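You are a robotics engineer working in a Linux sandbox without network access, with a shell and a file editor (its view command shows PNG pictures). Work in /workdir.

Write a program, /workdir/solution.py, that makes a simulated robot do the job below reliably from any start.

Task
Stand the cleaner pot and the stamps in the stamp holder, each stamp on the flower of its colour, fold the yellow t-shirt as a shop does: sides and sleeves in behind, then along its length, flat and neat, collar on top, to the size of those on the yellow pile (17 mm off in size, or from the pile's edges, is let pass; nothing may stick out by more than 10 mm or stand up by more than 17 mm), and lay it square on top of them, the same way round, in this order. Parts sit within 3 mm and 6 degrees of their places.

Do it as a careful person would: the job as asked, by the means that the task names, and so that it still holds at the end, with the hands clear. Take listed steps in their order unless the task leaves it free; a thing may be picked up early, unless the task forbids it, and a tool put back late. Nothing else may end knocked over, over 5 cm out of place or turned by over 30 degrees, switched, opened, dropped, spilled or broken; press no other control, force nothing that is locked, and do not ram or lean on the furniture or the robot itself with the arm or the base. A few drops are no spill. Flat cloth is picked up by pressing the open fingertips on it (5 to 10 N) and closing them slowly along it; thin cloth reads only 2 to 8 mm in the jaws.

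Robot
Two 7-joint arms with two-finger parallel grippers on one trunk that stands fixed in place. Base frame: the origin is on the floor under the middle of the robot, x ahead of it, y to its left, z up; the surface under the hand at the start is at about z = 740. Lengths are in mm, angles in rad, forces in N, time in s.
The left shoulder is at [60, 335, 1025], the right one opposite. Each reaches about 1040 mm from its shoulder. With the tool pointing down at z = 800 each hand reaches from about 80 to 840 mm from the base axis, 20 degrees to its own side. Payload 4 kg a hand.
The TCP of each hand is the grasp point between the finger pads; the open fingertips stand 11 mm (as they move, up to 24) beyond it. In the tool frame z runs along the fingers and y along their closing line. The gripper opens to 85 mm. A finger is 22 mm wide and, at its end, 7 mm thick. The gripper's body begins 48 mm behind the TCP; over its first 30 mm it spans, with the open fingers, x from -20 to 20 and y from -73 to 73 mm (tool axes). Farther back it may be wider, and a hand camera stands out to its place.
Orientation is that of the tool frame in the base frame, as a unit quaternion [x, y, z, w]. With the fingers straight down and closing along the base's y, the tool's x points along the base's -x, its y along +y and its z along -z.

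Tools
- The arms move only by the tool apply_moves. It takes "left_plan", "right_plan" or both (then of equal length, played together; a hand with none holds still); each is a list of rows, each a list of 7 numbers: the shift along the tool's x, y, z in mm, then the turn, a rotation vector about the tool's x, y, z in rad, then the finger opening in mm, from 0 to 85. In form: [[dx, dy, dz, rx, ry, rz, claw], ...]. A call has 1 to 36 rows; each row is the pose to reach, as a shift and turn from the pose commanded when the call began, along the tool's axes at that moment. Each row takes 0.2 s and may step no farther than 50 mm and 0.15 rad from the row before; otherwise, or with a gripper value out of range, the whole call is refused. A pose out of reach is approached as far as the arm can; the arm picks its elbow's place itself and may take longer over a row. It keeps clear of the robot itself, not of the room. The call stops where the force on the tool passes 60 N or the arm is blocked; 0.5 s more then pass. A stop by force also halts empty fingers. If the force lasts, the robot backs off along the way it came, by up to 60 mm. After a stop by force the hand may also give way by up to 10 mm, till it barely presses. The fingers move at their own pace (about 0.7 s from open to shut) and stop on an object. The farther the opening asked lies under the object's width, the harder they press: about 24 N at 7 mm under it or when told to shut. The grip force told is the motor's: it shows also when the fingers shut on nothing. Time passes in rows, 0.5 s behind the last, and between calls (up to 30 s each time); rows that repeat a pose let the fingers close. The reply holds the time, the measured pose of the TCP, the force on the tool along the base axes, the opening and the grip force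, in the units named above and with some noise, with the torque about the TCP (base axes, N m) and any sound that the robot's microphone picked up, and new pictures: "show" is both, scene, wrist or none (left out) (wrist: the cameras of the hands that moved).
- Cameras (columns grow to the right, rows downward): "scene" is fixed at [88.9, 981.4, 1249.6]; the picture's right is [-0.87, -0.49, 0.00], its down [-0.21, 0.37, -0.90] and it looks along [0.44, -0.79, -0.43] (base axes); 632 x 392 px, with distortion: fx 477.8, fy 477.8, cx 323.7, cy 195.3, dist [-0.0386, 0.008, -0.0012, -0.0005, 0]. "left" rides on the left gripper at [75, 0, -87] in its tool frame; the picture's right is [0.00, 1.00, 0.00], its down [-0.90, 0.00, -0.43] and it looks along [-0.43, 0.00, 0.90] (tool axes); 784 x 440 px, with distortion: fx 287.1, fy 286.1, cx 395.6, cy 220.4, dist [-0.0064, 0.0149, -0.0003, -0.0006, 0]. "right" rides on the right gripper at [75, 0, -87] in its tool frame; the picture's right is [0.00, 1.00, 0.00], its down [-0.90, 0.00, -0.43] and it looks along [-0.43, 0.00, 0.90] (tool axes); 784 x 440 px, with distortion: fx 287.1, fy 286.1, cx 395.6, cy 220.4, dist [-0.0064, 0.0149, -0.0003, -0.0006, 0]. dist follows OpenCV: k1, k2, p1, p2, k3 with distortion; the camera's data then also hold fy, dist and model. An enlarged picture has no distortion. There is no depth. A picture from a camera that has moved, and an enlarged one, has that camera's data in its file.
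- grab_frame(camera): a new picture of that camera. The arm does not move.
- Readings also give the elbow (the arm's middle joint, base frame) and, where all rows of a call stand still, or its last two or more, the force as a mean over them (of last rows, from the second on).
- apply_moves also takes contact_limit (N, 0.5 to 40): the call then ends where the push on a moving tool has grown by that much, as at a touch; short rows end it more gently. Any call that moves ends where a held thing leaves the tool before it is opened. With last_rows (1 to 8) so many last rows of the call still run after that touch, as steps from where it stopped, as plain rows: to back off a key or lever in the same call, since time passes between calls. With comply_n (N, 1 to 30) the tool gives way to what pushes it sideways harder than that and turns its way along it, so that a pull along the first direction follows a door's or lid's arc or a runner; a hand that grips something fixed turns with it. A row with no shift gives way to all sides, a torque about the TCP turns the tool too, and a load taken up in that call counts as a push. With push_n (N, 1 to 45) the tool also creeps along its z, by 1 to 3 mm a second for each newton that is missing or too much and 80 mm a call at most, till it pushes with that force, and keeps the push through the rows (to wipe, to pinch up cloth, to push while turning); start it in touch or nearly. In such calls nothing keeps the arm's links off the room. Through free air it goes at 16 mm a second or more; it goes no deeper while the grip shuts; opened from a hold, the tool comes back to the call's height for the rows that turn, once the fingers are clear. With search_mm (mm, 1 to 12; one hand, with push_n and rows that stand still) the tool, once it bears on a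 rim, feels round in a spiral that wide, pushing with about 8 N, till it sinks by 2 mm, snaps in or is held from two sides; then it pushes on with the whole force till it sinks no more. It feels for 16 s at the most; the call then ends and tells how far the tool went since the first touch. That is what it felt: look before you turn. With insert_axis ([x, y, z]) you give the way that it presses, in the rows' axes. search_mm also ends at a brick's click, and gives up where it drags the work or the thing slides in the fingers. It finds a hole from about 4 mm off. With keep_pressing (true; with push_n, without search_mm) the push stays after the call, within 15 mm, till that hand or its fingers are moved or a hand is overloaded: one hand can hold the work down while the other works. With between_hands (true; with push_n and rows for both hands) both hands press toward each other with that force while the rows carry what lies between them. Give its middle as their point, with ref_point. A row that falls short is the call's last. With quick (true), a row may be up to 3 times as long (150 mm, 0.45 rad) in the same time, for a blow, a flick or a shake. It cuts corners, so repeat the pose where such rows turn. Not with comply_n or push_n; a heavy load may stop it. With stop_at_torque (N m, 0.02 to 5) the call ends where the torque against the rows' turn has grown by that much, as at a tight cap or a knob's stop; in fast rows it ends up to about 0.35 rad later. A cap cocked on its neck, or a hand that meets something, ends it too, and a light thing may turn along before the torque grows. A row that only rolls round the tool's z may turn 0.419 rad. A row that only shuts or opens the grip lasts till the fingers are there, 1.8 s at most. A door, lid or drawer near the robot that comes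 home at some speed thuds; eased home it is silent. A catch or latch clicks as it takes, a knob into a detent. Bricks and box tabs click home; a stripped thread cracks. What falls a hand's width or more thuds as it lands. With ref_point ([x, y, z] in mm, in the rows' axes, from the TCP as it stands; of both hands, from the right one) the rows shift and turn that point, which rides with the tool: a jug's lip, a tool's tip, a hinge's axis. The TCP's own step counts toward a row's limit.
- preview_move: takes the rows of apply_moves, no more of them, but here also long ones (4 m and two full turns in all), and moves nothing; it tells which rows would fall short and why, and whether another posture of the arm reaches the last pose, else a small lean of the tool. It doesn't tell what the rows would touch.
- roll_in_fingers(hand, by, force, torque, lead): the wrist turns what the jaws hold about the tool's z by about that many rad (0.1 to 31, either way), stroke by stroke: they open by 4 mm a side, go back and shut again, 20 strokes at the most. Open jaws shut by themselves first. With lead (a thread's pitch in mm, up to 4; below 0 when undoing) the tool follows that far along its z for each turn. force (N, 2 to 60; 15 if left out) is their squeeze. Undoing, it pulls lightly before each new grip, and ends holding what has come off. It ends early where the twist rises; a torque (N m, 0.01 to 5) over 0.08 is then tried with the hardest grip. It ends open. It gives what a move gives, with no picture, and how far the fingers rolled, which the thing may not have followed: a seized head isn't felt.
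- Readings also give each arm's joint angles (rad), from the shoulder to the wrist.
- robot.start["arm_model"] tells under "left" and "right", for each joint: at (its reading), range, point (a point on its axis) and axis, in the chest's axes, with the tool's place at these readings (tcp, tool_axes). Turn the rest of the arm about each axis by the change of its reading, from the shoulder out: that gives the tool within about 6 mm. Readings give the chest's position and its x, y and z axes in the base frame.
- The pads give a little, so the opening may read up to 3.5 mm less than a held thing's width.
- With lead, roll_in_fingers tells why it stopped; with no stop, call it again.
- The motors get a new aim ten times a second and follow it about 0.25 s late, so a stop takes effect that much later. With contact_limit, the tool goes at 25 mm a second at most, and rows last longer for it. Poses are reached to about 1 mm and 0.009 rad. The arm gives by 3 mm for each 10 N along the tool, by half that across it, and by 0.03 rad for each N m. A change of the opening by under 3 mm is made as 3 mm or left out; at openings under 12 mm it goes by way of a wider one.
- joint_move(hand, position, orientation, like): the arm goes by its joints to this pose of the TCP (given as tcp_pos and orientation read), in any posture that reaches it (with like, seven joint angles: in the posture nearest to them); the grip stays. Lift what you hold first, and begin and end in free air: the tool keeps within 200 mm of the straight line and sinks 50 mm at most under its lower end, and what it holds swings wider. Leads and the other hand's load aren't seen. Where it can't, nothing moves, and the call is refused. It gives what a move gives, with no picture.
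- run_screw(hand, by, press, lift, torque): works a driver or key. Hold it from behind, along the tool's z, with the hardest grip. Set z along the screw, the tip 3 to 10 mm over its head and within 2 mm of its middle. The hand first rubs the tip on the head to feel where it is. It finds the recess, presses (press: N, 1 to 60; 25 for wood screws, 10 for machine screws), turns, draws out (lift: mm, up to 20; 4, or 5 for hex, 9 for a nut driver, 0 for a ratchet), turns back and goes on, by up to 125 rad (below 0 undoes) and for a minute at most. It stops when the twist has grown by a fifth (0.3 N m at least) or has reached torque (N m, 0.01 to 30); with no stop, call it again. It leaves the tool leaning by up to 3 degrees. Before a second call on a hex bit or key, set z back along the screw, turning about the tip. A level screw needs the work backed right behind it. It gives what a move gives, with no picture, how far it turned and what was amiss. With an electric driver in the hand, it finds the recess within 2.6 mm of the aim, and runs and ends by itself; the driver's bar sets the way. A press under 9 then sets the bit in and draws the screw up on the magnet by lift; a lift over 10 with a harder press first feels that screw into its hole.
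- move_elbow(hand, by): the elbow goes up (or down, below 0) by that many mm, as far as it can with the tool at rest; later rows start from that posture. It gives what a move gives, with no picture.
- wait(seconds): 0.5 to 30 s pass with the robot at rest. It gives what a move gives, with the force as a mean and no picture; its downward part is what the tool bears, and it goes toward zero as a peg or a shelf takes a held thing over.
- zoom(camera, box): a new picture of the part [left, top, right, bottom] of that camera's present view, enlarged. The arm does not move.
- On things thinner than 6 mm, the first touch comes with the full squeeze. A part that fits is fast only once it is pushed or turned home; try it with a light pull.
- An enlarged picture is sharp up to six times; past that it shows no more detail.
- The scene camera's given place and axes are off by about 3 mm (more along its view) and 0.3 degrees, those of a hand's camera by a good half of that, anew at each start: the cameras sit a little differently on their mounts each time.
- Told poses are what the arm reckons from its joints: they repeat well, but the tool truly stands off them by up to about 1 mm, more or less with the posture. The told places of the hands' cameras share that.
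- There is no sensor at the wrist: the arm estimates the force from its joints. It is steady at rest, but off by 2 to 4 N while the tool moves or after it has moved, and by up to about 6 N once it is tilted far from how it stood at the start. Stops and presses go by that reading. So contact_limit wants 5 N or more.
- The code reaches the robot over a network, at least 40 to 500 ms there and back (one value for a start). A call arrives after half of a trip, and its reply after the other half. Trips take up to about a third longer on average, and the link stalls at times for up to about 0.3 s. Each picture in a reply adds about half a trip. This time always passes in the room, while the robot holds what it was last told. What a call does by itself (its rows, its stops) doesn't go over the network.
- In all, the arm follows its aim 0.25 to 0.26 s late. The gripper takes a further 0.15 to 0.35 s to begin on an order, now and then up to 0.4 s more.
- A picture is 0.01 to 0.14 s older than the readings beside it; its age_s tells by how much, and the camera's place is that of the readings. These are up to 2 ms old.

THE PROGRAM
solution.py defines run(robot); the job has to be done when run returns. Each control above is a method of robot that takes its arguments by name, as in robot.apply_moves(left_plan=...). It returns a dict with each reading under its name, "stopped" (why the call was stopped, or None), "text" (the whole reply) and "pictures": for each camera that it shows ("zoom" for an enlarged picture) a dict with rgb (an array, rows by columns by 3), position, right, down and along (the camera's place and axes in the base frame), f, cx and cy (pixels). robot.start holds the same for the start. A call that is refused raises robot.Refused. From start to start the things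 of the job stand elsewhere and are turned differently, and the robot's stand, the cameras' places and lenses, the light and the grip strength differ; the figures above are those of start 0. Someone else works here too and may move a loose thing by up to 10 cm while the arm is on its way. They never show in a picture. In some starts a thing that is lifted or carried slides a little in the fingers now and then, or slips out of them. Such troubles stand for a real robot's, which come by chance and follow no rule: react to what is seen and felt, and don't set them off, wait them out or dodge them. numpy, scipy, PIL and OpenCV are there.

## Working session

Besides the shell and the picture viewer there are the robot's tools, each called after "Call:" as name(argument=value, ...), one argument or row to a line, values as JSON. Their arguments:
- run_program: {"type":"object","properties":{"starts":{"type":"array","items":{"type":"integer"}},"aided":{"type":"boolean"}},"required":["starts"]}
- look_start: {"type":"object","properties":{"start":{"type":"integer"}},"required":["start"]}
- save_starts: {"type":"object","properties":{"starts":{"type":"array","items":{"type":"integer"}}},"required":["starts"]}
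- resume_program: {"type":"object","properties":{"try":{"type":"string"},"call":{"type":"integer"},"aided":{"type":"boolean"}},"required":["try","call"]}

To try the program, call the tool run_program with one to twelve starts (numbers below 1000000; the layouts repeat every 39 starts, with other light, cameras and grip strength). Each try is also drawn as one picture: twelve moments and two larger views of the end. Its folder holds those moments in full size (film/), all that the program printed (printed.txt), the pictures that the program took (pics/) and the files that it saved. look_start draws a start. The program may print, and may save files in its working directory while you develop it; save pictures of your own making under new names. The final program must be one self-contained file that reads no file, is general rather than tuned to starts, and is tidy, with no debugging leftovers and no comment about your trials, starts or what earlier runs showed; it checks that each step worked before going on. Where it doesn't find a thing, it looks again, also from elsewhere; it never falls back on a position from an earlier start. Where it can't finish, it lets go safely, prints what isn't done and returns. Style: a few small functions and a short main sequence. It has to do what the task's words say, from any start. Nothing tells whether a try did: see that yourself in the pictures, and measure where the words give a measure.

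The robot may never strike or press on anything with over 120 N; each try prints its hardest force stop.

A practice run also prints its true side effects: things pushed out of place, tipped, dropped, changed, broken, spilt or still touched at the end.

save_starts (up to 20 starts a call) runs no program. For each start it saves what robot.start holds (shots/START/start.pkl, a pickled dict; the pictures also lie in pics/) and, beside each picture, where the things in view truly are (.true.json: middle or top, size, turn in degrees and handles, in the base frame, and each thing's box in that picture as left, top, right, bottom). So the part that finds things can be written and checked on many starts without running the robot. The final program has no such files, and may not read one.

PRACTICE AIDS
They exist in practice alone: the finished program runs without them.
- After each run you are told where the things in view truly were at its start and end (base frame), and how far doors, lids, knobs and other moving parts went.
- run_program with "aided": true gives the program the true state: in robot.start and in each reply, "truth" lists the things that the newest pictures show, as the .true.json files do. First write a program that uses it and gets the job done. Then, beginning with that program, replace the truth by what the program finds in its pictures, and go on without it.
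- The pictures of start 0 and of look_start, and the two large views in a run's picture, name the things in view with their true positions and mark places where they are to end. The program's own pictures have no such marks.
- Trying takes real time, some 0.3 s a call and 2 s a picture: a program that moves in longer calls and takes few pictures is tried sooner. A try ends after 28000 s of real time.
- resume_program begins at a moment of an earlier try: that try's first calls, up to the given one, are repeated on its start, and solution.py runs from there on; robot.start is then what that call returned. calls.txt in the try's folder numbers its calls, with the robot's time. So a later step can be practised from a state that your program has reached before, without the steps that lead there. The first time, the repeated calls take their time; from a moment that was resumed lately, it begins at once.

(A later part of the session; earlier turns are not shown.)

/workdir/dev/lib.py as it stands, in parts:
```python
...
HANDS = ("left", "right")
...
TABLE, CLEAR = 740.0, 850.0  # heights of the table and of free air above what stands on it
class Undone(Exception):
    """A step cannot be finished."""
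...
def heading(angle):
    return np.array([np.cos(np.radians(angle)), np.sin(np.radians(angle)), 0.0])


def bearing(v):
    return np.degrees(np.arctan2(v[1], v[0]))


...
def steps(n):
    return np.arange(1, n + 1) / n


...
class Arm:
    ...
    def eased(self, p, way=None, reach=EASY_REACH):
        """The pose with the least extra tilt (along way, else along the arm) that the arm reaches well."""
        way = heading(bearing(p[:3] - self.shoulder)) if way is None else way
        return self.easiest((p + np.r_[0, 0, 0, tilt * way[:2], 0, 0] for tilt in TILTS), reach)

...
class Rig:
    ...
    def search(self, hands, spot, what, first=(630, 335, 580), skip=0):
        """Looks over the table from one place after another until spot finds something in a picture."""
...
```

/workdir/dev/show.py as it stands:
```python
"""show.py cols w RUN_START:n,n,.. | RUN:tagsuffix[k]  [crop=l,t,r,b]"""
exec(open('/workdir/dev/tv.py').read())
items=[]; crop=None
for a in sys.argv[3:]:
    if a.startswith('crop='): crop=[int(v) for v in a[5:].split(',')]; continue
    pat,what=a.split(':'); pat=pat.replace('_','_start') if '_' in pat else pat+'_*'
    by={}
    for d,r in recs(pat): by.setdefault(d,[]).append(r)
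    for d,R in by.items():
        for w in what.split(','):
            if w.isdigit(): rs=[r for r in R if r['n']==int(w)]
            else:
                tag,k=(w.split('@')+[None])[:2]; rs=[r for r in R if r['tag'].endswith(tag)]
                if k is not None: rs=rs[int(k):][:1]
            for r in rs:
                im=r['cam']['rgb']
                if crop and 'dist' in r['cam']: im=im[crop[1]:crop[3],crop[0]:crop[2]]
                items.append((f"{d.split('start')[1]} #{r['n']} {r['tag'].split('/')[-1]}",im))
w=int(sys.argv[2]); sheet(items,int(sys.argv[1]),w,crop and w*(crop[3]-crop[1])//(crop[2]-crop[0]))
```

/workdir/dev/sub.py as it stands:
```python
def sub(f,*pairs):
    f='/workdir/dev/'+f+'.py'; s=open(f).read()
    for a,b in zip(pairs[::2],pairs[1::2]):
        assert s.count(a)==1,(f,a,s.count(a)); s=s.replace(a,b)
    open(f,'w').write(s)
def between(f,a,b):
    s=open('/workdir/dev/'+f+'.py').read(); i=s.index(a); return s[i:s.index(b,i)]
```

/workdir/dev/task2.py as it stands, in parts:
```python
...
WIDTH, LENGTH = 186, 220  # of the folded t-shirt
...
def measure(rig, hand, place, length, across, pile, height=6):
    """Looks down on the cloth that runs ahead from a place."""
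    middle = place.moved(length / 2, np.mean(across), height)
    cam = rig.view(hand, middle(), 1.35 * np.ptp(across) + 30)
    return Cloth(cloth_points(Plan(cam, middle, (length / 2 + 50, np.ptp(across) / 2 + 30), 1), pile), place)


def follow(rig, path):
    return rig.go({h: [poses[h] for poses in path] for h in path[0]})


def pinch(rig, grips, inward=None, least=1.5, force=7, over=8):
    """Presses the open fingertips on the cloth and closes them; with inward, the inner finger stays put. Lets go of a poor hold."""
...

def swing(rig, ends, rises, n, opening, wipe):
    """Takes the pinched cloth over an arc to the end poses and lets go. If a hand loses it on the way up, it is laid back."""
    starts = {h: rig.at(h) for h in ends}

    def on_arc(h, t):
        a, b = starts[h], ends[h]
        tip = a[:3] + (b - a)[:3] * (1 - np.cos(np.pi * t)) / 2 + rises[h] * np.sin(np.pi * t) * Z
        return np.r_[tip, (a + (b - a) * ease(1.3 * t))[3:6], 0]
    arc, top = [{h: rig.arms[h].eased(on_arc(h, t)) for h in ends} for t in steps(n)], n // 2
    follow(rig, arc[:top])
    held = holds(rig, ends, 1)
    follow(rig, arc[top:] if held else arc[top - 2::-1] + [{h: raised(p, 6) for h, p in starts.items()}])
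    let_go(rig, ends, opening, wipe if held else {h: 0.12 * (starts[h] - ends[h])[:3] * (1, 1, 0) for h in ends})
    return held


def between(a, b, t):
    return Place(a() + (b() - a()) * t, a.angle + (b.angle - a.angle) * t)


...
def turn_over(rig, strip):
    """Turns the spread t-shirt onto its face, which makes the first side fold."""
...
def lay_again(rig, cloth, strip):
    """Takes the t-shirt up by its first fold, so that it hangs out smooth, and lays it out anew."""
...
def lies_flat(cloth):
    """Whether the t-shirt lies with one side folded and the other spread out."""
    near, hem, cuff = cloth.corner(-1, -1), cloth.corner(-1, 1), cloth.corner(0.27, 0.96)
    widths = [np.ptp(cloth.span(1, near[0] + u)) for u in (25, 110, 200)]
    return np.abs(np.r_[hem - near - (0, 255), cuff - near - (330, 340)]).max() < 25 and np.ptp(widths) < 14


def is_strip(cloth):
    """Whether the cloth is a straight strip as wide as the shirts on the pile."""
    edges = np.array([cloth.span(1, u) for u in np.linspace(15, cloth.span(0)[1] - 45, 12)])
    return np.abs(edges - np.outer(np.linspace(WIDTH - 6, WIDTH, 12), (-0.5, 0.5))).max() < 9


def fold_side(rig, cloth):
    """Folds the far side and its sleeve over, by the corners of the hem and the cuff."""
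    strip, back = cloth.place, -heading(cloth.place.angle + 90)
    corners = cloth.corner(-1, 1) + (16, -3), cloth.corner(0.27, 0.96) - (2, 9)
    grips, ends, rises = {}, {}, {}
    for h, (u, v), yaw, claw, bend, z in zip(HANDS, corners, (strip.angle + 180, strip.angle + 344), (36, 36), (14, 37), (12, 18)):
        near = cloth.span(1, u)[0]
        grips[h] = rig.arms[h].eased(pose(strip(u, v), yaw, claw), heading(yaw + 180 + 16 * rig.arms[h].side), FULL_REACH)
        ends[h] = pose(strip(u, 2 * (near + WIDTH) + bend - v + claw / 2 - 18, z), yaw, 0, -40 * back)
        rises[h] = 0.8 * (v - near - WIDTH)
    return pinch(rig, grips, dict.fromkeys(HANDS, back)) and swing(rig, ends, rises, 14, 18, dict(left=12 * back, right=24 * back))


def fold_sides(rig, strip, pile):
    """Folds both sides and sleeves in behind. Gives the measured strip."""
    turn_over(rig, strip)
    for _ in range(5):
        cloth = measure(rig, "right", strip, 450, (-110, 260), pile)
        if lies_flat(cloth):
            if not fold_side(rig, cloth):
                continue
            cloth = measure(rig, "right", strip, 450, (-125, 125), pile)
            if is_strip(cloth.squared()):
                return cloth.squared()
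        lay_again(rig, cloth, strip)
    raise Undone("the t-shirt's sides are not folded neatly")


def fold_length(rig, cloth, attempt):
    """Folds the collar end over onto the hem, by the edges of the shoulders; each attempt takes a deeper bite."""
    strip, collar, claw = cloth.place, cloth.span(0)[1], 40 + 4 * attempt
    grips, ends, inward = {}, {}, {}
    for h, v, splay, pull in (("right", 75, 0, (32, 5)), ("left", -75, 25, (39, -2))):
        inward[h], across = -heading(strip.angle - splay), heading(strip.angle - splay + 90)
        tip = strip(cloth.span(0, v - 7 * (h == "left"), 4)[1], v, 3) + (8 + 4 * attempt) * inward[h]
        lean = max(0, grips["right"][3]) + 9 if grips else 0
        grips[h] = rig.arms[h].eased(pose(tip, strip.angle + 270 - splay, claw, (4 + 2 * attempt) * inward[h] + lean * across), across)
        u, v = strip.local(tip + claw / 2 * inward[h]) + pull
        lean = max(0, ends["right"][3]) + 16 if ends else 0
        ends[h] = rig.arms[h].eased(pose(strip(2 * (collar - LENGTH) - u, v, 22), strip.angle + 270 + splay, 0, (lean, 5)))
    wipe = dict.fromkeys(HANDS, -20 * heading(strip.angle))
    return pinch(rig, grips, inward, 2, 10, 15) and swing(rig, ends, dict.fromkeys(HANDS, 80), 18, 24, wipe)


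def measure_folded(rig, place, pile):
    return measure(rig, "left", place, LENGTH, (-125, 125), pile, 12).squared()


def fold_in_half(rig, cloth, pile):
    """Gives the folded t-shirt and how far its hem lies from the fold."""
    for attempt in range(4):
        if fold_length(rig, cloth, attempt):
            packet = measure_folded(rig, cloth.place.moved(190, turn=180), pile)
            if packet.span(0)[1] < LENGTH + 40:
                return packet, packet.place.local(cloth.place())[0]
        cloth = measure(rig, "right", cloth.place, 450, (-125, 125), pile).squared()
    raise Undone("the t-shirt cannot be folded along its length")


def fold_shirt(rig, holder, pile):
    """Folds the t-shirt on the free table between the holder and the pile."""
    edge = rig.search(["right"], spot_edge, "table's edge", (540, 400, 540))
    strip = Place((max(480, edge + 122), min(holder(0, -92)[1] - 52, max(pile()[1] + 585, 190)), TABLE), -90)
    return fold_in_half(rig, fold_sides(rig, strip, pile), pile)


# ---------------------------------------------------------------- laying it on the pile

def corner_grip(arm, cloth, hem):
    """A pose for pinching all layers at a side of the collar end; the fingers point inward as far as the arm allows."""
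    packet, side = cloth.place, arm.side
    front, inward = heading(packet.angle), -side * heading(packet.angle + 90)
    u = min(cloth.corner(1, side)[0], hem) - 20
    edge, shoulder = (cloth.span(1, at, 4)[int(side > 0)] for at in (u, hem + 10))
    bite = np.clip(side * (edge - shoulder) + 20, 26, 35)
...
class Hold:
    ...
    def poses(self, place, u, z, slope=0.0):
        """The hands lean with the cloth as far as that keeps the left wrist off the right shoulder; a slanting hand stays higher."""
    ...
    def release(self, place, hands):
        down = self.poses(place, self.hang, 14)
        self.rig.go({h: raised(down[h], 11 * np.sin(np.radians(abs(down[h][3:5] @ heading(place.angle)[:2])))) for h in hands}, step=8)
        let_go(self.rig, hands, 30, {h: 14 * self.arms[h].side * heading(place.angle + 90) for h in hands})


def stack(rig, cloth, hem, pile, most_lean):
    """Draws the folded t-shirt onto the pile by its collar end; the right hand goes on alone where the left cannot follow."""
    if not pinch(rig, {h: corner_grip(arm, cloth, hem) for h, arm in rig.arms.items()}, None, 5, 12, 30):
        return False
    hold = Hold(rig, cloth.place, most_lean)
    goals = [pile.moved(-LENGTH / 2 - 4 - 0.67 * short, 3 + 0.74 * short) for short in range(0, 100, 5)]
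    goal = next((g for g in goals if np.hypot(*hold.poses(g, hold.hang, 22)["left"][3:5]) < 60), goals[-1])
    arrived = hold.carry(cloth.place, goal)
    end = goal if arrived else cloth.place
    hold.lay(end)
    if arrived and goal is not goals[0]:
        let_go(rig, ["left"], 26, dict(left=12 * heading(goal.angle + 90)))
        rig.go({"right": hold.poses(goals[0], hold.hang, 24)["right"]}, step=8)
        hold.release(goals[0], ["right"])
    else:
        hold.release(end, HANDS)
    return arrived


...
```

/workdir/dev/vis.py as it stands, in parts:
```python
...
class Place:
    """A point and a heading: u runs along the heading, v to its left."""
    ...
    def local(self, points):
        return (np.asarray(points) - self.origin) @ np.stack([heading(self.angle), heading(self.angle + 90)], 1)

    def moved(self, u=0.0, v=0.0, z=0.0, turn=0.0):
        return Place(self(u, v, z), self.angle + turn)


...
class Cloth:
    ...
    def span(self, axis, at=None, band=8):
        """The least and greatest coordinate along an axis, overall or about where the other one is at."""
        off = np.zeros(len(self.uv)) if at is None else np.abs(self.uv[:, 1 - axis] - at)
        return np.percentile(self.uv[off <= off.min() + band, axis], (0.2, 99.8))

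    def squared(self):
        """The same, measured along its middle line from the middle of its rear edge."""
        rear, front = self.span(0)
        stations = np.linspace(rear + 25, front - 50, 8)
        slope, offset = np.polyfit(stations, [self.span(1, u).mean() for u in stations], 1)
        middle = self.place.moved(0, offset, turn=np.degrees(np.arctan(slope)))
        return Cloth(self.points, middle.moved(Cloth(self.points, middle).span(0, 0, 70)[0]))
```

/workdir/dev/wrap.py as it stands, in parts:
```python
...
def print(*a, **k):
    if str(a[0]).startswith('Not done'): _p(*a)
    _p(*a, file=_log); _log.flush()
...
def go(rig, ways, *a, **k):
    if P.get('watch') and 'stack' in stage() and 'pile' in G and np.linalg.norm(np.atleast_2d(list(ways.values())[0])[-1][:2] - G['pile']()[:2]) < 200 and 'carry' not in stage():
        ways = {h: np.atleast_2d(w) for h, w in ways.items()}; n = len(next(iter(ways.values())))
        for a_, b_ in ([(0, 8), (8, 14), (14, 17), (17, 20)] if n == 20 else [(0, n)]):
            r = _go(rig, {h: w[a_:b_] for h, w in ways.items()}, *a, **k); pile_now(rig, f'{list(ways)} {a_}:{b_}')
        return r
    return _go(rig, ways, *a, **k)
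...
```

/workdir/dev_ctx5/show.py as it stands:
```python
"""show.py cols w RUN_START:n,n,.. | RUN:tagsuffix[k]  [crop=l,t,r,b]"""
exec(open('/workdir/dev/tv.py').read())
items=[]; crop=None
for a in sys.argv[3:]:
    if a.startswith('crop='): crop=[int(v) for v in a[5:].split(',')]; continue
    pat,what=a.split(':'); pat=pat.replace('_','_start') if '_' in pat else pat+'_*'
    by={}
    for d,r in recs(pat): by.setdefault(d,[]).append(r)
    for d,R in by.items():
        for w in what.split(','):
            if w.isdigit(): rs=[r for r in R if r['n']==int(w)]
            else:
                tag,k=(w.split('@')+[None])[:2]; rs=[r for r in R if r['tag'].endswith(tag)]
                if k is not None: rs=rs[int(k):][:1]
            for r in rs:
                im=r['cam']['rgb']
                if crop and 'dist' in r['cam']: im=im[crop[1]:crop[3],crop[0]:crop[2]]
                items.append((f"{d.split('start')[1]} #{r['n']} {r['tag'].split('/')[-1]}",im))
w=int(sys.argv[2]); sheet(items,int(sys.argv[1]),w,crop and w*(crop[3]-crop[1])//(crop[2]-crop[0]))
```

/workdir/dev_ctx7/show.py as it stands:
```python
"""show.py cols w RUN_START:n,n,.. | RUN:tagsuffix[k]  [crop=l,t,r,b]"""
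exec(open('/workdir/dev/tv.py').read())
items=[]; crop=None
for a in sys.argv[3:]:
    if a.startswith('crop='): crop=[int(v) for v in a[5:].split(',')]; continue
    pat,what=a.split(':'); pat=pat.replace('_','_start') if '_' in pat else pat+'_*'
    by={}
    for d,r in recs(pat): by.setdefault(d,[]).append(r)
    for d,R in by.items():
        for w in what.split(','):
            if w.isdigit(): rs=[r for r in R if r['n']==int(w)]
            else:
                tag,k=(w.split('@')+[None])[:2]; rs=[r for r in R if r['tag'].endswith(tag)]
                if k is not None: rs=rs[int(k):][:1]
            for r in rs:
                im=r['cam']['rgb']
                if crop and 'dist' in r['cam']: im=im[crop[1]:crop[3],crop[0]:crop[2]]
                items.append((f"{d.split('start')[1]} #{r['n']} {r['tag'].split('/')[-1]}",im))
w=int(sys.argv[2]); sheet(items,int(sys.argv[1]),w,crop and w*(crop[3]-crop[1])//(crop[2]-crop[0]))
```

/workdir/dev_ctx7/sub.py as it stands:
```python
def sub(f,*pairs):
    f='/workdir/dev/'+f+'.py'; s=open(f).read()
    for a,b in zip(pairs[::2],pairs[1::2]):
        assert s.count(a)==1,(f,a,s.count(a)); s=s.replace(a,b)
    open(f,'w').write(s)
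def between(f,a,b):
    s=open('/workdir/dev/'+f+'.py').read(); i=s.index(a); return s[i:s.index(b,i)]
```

View /workdir/viz/s.png

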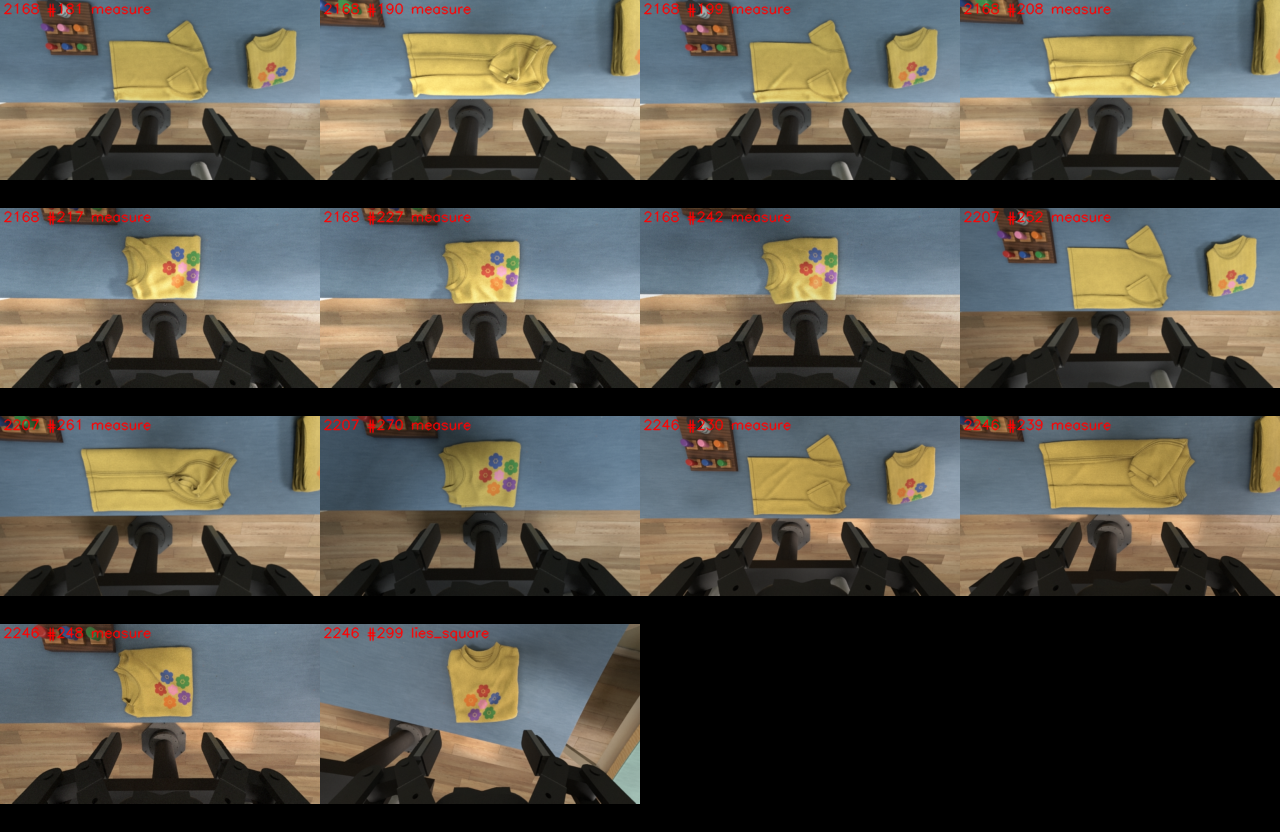

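```bash
cd /workdir; for s in 2068 2070 2051 2129 2168 2207 2246; do echo -n "$s "; grep -hE "^patted" runs/039_start$s/log.txt | tr -s ' ' | cut -c1-150; done; grep -E "holds|!!|measure" runs/039_start2168/log.txt | tail -9 | tr -s ' ' | cut -c1-250; cat dev/top.py | head -14 | cut -c1-220; python3 dev/top.py 039 lies_square
```

```text
2068 patted [ 99.2 98. -110.3 82.9 -96.2 -99.4 115.5 -81.5] hem [ 68. 56.6 77.8 -39.5] neck [116. -6.2] 811.0
2070 patted [ 111.2 -88.3 102.7 91.7 -106.6 88.6 -94. -94.3] hem [ 79.4 41.9 69.5 -24.8] neck [118.4 -8.3] 812.0
2051 patted [ 98.3 -77.3 85.3 98.1 -116.2 92. -111. -105.1] hem [ 67.4 42.8 59.5 -48.3] neck [98.7 1.3] 814.0
2129 patted [ 104.5 -80.6 91.5 83.3 -111.8 86. -113.7 -98.8] hem [ 68.8 33.5 58. -34. ] neck [ 98. -19.9] 812.0
2168 patted [ 97.7 -84.7 83.4 95.6 -111.8 95.5 -109.6 -83.8] hem [ 74.1 51.5 65.1 -15.3] neck [92.6 -4.9] 811.0
2207 patted [ 101. -85.7 99.2 70.3 -110.2 95.8 -113.7 -88.8] hem [ 59.8 39.2 56.5 -24.5] neck [ 96.9 -21.9] 813.0
2246 patted [ 103.4 -100. 91.5 87.4 -114.5 79.5 -97.9 -113.4] hem [ 65.8 30.1 59.3 -56.1] neck [96.1 0.3] 810.0
[456s 1183r #217] measure -> Cloth P(559.6,-83.4,740,93.1) area 34881 u -0..220 v 15:-90..93 55:-91..91 95:-92..89 135:-92..92 175:-91..92 ends -74:-1..214 0:63..213 74:10..207 [774.0]
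[491s 1461r #223] holds -> False l aim[ 12. 0.6 273.1 64. ] got[-10.6 -1.2 -4.8] w36.8 elb[ 246 114 1334] r aim[-12.8 15.3 273.1 64. ] got[-7.2 5.1 3.5] w7.6 elb[ 452 -197 1101]
[506s 1529r #227] measure -> Cloth P(542.7,-81.7,740,91.7) area 35257 u 0..219 v 15:-92..94 55:-92..91 95:-93..91 134:-93..94 174:-93..94 ends -74:0..213 0:61..212 74:8..208 [772.0]
 !! #233 apply_moves lay_on_pile/stack/stack stopped in row 23 (right hand): the held thing left the tool; the commanded pose is now the measured one [] [242.0, 121.9, 1342.3] [443.0, -178.9, 1109.9] [467.7, 84.1, 769.0] [599.8, 92.1, 769.9]
[535s 1724r #234] holds -> True l aim[ 12. 0.3 271.7 64. ] got[ 5.3 -3.2 1.9] w7.6 elb[ 243 121 1342] r aim[-12.3 11.6 271.7 64. ] got[-11.6 7.3 4.2] w6.4 elb[ 443 -177 1111]
[538s 1776r #235] holds -> False l aim[ 12. 0.3 271.7 64. ] got[ 8. -154.7 240.4] w7.1 elb[ 187 -4 1247] r aim[-12.3 11.6 271.7 64. ] got[ -7. -156.3 245.6] w4.8 elb[ 407 -394 1253]
[557s 1927r #242] measure -> Cloth P(536.7,-76.8,740,93.6) area 35060 u -0..217 v 15:-90..96 54:-93..92 94:-96..93 133:-94..94 172:-92..97 ends -74:-2..213 0:64..208 74:8..210 [776.0]
[585s 2081r #248] holds -> True l aim[ 12. 0.8 273.6 64. ] got[14.4 -1.4 -0.1] w8.8 elb[ 244 124 1343] r aim[-12.7 10.2 273.6 64. ] got[-6.5 6.5 2.4] w6.4 elb[ 436 -169 1119]
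[588s 2115r #249] holds -> True l aim[ 12. 0.8 273.6 64. ] got[ 23. -153.6 236.6] w8.0 elb[ 195 26 1284] r aim[-12.7 10.2 273.6 64. ] got[ 4.2 -155.4 239.9] w6.0 elb[ 408 -329 1260]
"""top.py RUN [tag]: ortho views of the finished pile with the pile's true box and the let-pass band"""
exec(open('/workdir/dev/tv.py').read())
items=[]; last={}
for d,r in recs(sys.argv[1]+'_*'):
    if r['tag'].endswith(sys.argv[2] if len(sys.argv)>2 else 'fold_shirt') and 'dist' in r['cam']: last[d]=r
for d,r in last.items():
    F=[t for t in r['truth'] or [] if t['name'].startswith('folded')]
    if not F: continue
    t=max(F,key=lambda t:t['centre'][2]); place=Place((*t['centre'][:2],797),t['yaw']+90); g=.6
    im=(np.clip(Plan(r['cam'],place,(150,130),g).rgb[::-1,::-1],0,1)*255).astype(np.uint8).copy(); c=np.array(im.shape[1::-1])/2
    cv2.rectangle(im,tuple((c-np.array((94.5,114.5))/g).astype(int)),tuple((c+np.array((94.5,114.5))/g).astype(int)),(255,0,0),1)
    y=r['T'].get('yellow'); items.append((d.split('start')[1]+f" top {y and y['top_z']}",im))
sheet(items,6,260,300)
```

View /workdir/viz/s.png

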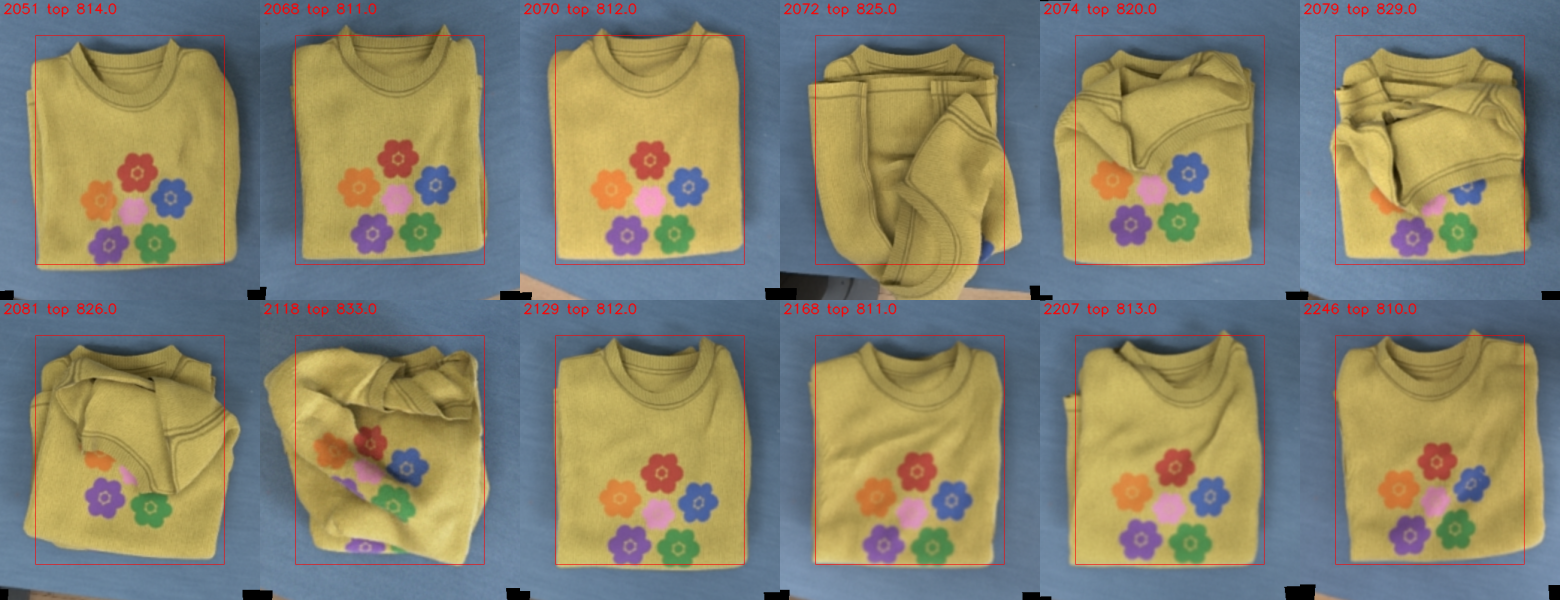

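```bash
cd /workdir; python3 - <<'E'
import glob,re,collections
W=[];F=0;n=0
for f in sorted(glob.glob('runs/0[23]*/log.txt')):
    if int(f[5:8])<23: continue
    L=open(f).read().split('\n')
    if any(l.startswith('SLIP fold_length') for l in L): continue
    k=[i for i,l in enumerate(L) if ' holds ' in l and re.search(r'-> \w+ r aim',l)]
    if not k: continue
    n+=1; F+=sum('False' in L[i] for i in k)
    fo=[x for x in L[k[0]:] if ' follow ' in x or ' measure ' in x]; fo=fo[:next(i for i,x in enumerate(fo) if ' measure ' in x)]
    if fo: W.append((min(float(x) for x in re.findall(r' w([\d.]+)',fo[-1])),f[5:-8]))
print(n,F,sorted(W)[:6])
E
python3 dev/show.py 4 320 039_2072:measure@2,measure@3 039_2074:measure@2,measure@3 039_2079:measure@3,measure@4 039_2081:measure@3,measure@4 039_2068:measure@1 039_2070:measure@1 039_2079:measure@1 039_2081:measure@1 crop=160,0,620,300
```

```text
77 6 [(0.0, '039_start2072'), (0.0, '039_start2074'), (0.0, '039_start2079'), (0.0, '039_start2081'), (0.0, '039_start2118'), (2.9, '031_start1026')]
```

View /workdir/viz/s.png

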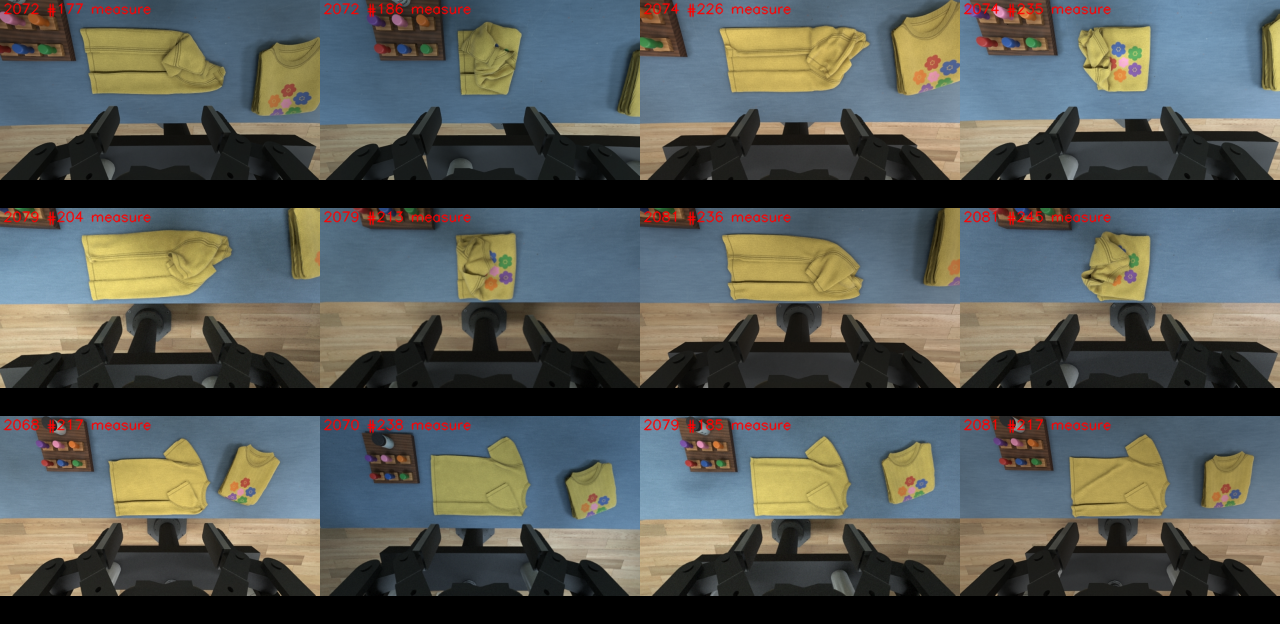

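```bash
cd /workdir; python3 - <<'E'
import glob,re
v=[]
for f in sorted(glob.glob('runs/03*/log.txt')):
    L=open(f).read().split('\n')
    for i,l in enumerate(L):
        if 'is_strip' in l and 'True' in l: v.append(int(re.search(r' u -?\d+\.\.(\d+)',L[i-1])[1]))
print(len(v),min(v),max(v))
exec(open('/workdir/dev/sub.py').read())
sub('task2',
between('task2','def swing','    starts = '),
'''def swing(rig, ends, rises, n, check, opening, wipe):
    """Takes the cloth over an arc of n steps and lets go. If a hand has lost it at the step check, it is laid back."""
''',
"arc, top = [{h: rig.arms[h].eased(on_arc(h, t)) for h in ends} for t in steps(n)], n // 2\n    follow(rig, arc[:top])",
"arc = [{h: rig.arms[h].eased(on_arc(h, t)) for h in ends} for t in steps(n)]\n    follow(rig, arc[:check])",
"arc[top:] if held else arc[top - 2::-1] +","arc[check:] if held else arc[check - 2::-1] +",
"{h: 0.12 * (starts[h] - ends[h])[:3] * (1, 1, 0) for h in ends})","{h: 20 * heading(bearing(starts[h] - ends[h])) for h in ends})",
"    return pinch(rig, grips, dict.fromkeys(HANDS, back)) and swing(rig, ends, rises, 14, 18, dict(left=12 * back, right=24 * back))\n",
"    if pinch(rig, grips, dict.fromkeys(HANDS, back)):\n        swing(rig, ends, rises, 14, 7, 18, dict(left=12 * back, right=24 * back))\n",
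"dict.fromkeys(HANDS, 80), 18, 24, wipe)","dict.fromkeys(HANDS, 80), 18, 3, 24, wipe)",
between('task2','def is_strip','def fold_side('),
'''def is_strip(cloth):
    """Whether the cloth is a straight strip as long as the t-shirt and as wide as the shirts on the pile."""
    length = cloth.span(0)[1]
    edges = np.array([cloth.span(1, u) for u in np.linspace(15, length - 45, 12)])
    return abs(length - 435) < 25 and np.abs(edges - np.outer(np.linspace(WIDTH - 6, WIDTH, 12), (-0.5, 0.5))).max() < 9


''',
between('task2','def fold_sides','def fold_length'),
'''def fold_sides(rig, strip, pile):
    """Works on the t-shirt that lies face down till both sides and sleeves are folded in. Gives the measured strip."""
    for _ in range(10):
        cloth = measure(rig, "right", strip, 450, (-110, 260), pile)
        if lies_flat(cloth):
            fold_side(rig, cloth)
        elif is_strip(folded := measure(rig, "right", strip, 450, (-125, 125), pile).squared()):
            return folded
        else:
            lay_again(rig, cloth, strip)
    raise Undone("the t-shirt's sides are not folded neatly")


''',
between('task2','def fold_in_half','# ---------------------------------------------------------------- laying it'),
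'''def fold_shirt(rig, holder, pile):
    """Folds the t-shirt on the free table between the holder and the pile. Gives it and how far its hem lies from the fold."""
    edge = rig.search(["right"], spot_edge, "table's edge", (540, 400, 540))
    strip = Place((max(480, edge + 129), min(holder(0, -92)[1] - 52, max(pile()[1] + 585, 190)), TABLE), -90)
    turn_over(rig, strip)
    for attempt in range(4):
        cloth = fold_sides(rig, strip, pile)
        if fold_length(rig, cloth, attempt):
            packet = measure_folded(rig, cloth.place.moved(190, turn=180), pile)
            if abs(packet.span(0)[1] - LENGTH) < 40:
                return packet, packet.place.local(cloth.place())[0]
    raise Undone("the t-shirt cannot be folded along its length")


''',
'''        rig.go({"right": hold.poses(goals[0], hold.hang, 24)["right"]}, step=8)
        hold.release(goals[0], ["right"])''',
'''        end = goals[0].moved(6, 3)
        rig.go({"right": hold.poses(end, hold.hang, 24)["right"]}, step=8)
        hold.release(end, ["right"])''')
E
sed -n '/^def stack/,/^def pat/p' dev/task2.py; python3 dev/mock.py 23 12 8 2>&1 | tail -6 | cut -c1-320; grep -n "lies_flat\|is_strip\|measure" dev/mock.py | cut -c1-220
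```

```text
44 427 438
def stack(rig, cloth, hem, pile, most_lean):
    """Draws the folded t-shirt onto the pile by its collar end; the right hand goes on alone where the left cannot follow."""
    if not pinch(rig, {h: corner_grip(arm, cloth, hem) for h, arm in rig.arms.items()}, None, 5, 12, 30):
        return False
    hold = Hold(rig, cloth.place, most_lean)
    goals = [pile.moved(-LENGTH / 2 - 4 - 0.67 * short, 3 + 0.74 * short) for short in range(0, 100, 5)]
    goal = next((g for g in goals if np.hypot(*hold.poses(g, hold.hang, 22)["left"][3:5]) < 60), goals[-1])
    arrived = hold.carry(cloth.place, goal)
    end = goal if arrived else cloth.place
    hold.lay(end)
    if arrived and goal is not goals[0]:
        let_go(rig, ["left"], 26, dict(left=12 * heading(goal.angle + 90)))
        end = goals[0].moved(6, 3)
        rig.go({"right": hold.poses(end, hold.hang, 24)["right"]}, step=8)
        hold.release(end, ["right"])
    else:
        hold.release(end, HANDS)
    return arrived


def pat(rig, pile):
Not done: fold the t-shirt, lay it on the pile, check the stamp holder (the t-shirt's sides are not folded neatly)
23 (726, -149) [ 656. -569.] t 406 {'fold_sides/fold_side/pinch/pinch/play.left.strain': 1}
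Not done: fold the t-shirt, lay it on the pile, check the stamp holder (the t-shirt's sides are not folded neatly)
12 (676, -149) [ 612. -565.] t 410 {}
Not done: fold the t-shirt, lay it on the pile, check the stamp holder (the t-shirt's sides are not folded neatly)
8 (526, 1) [ 415. -313.] t 410 {}
40:    global spot_edge,spot_holder,fit_outline,read_labels,spot_shared_patch,spot_pile,fit_pile,fit_shirt,measure,lies_square
56:    def measure(rig,hand,place,length,across,pile,height=6):
```

```bash
cd /workdir; sed -n 56,62p dev/mock.py | cut -c1-260
```

```text
    def measure(rig,hand,place,length,across,pile,height=6):
        rig.view(hand,place(length/2,np.mean(across),height),1.35*np.ptp(across)+30)
        if length<300: return rect(place,[(0,-92),(0,92),(215,92),(215,70),(224,53),(215,0),(224,-53),(215,-70),(215,-92)])
        if across[1]<200: return rect(place,[(5,-95),(5,88),(425,88),(430,70),(440,50),(430,0),(440,-55),(415,-95)])
        return rect(place,[(5,-100),(4,155),(264,155),(252,194),(346,242),(412,130),(455,45),(440,-8),(455,-60),(425,-92)])
    global pinch
    p0=pinch
```

```bash
cd /workdir && ls dev && wc -l dev/lib.py dev/vis.py dev/task1.py dev/task2.py && cat dev/build.sh && cat dev/var.py
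```

```text
base.py
build.sh
c1.py
cache1.py
common.py
dbg.py
e1.py
e2.py
e3.py
e4.py
e5.py
e6.py
e7.py
e8.py
ev1.py
ev2.py
ev3.py
ev4.py
ev5.py
fin.py
fp.py
lab.py
layouts.json
lg.py
lib.py
lib_old.py
light.py
log.txt
mock.py
op3.py
op4.py
pfit.py
piles.py
pk.py
pk2.py
plan0.py
reg.py
regress.py
res4.py
res5.py
s1.py
s2.py
sheet.py
show.py
sk.py
slid.py
st.py
start7.py
sub.py
t1.py
t2.py
t3.py
t4.py
t5.py
t6.py
t7.py
t8.py
tags.py
task1.py
task2.py
top.py
tv.py
var.py
var.txt
vis.py
wrap.py
  280 dev/lib.py
  365 dev/vis.py
  282 dev/task1.py
  349 dev/task2.py
 1276 total
#!/bin/sh
cd /workdir/dev
if [ "$1" = final ]; then cat lib.py vis.py task1.py task2.py > ../solution.py; else cat lib.py vis.py task1.py task2.py wrap.py var.py $1 > ../solution.py; fi
python3 -m pyflakes ../solution.py 2>/dev/null; python3 -m py_compile ../solution.py
VAR = {1: dict(fold_side='right'), 3: dict(fold_side='left'), 5: dict(fold_length='right'), 7: dict(fold_length='left'), 12: dict(fold_side='right', fold_length='left'), 14: dict(fold_side='left', fold_length='right')}
```

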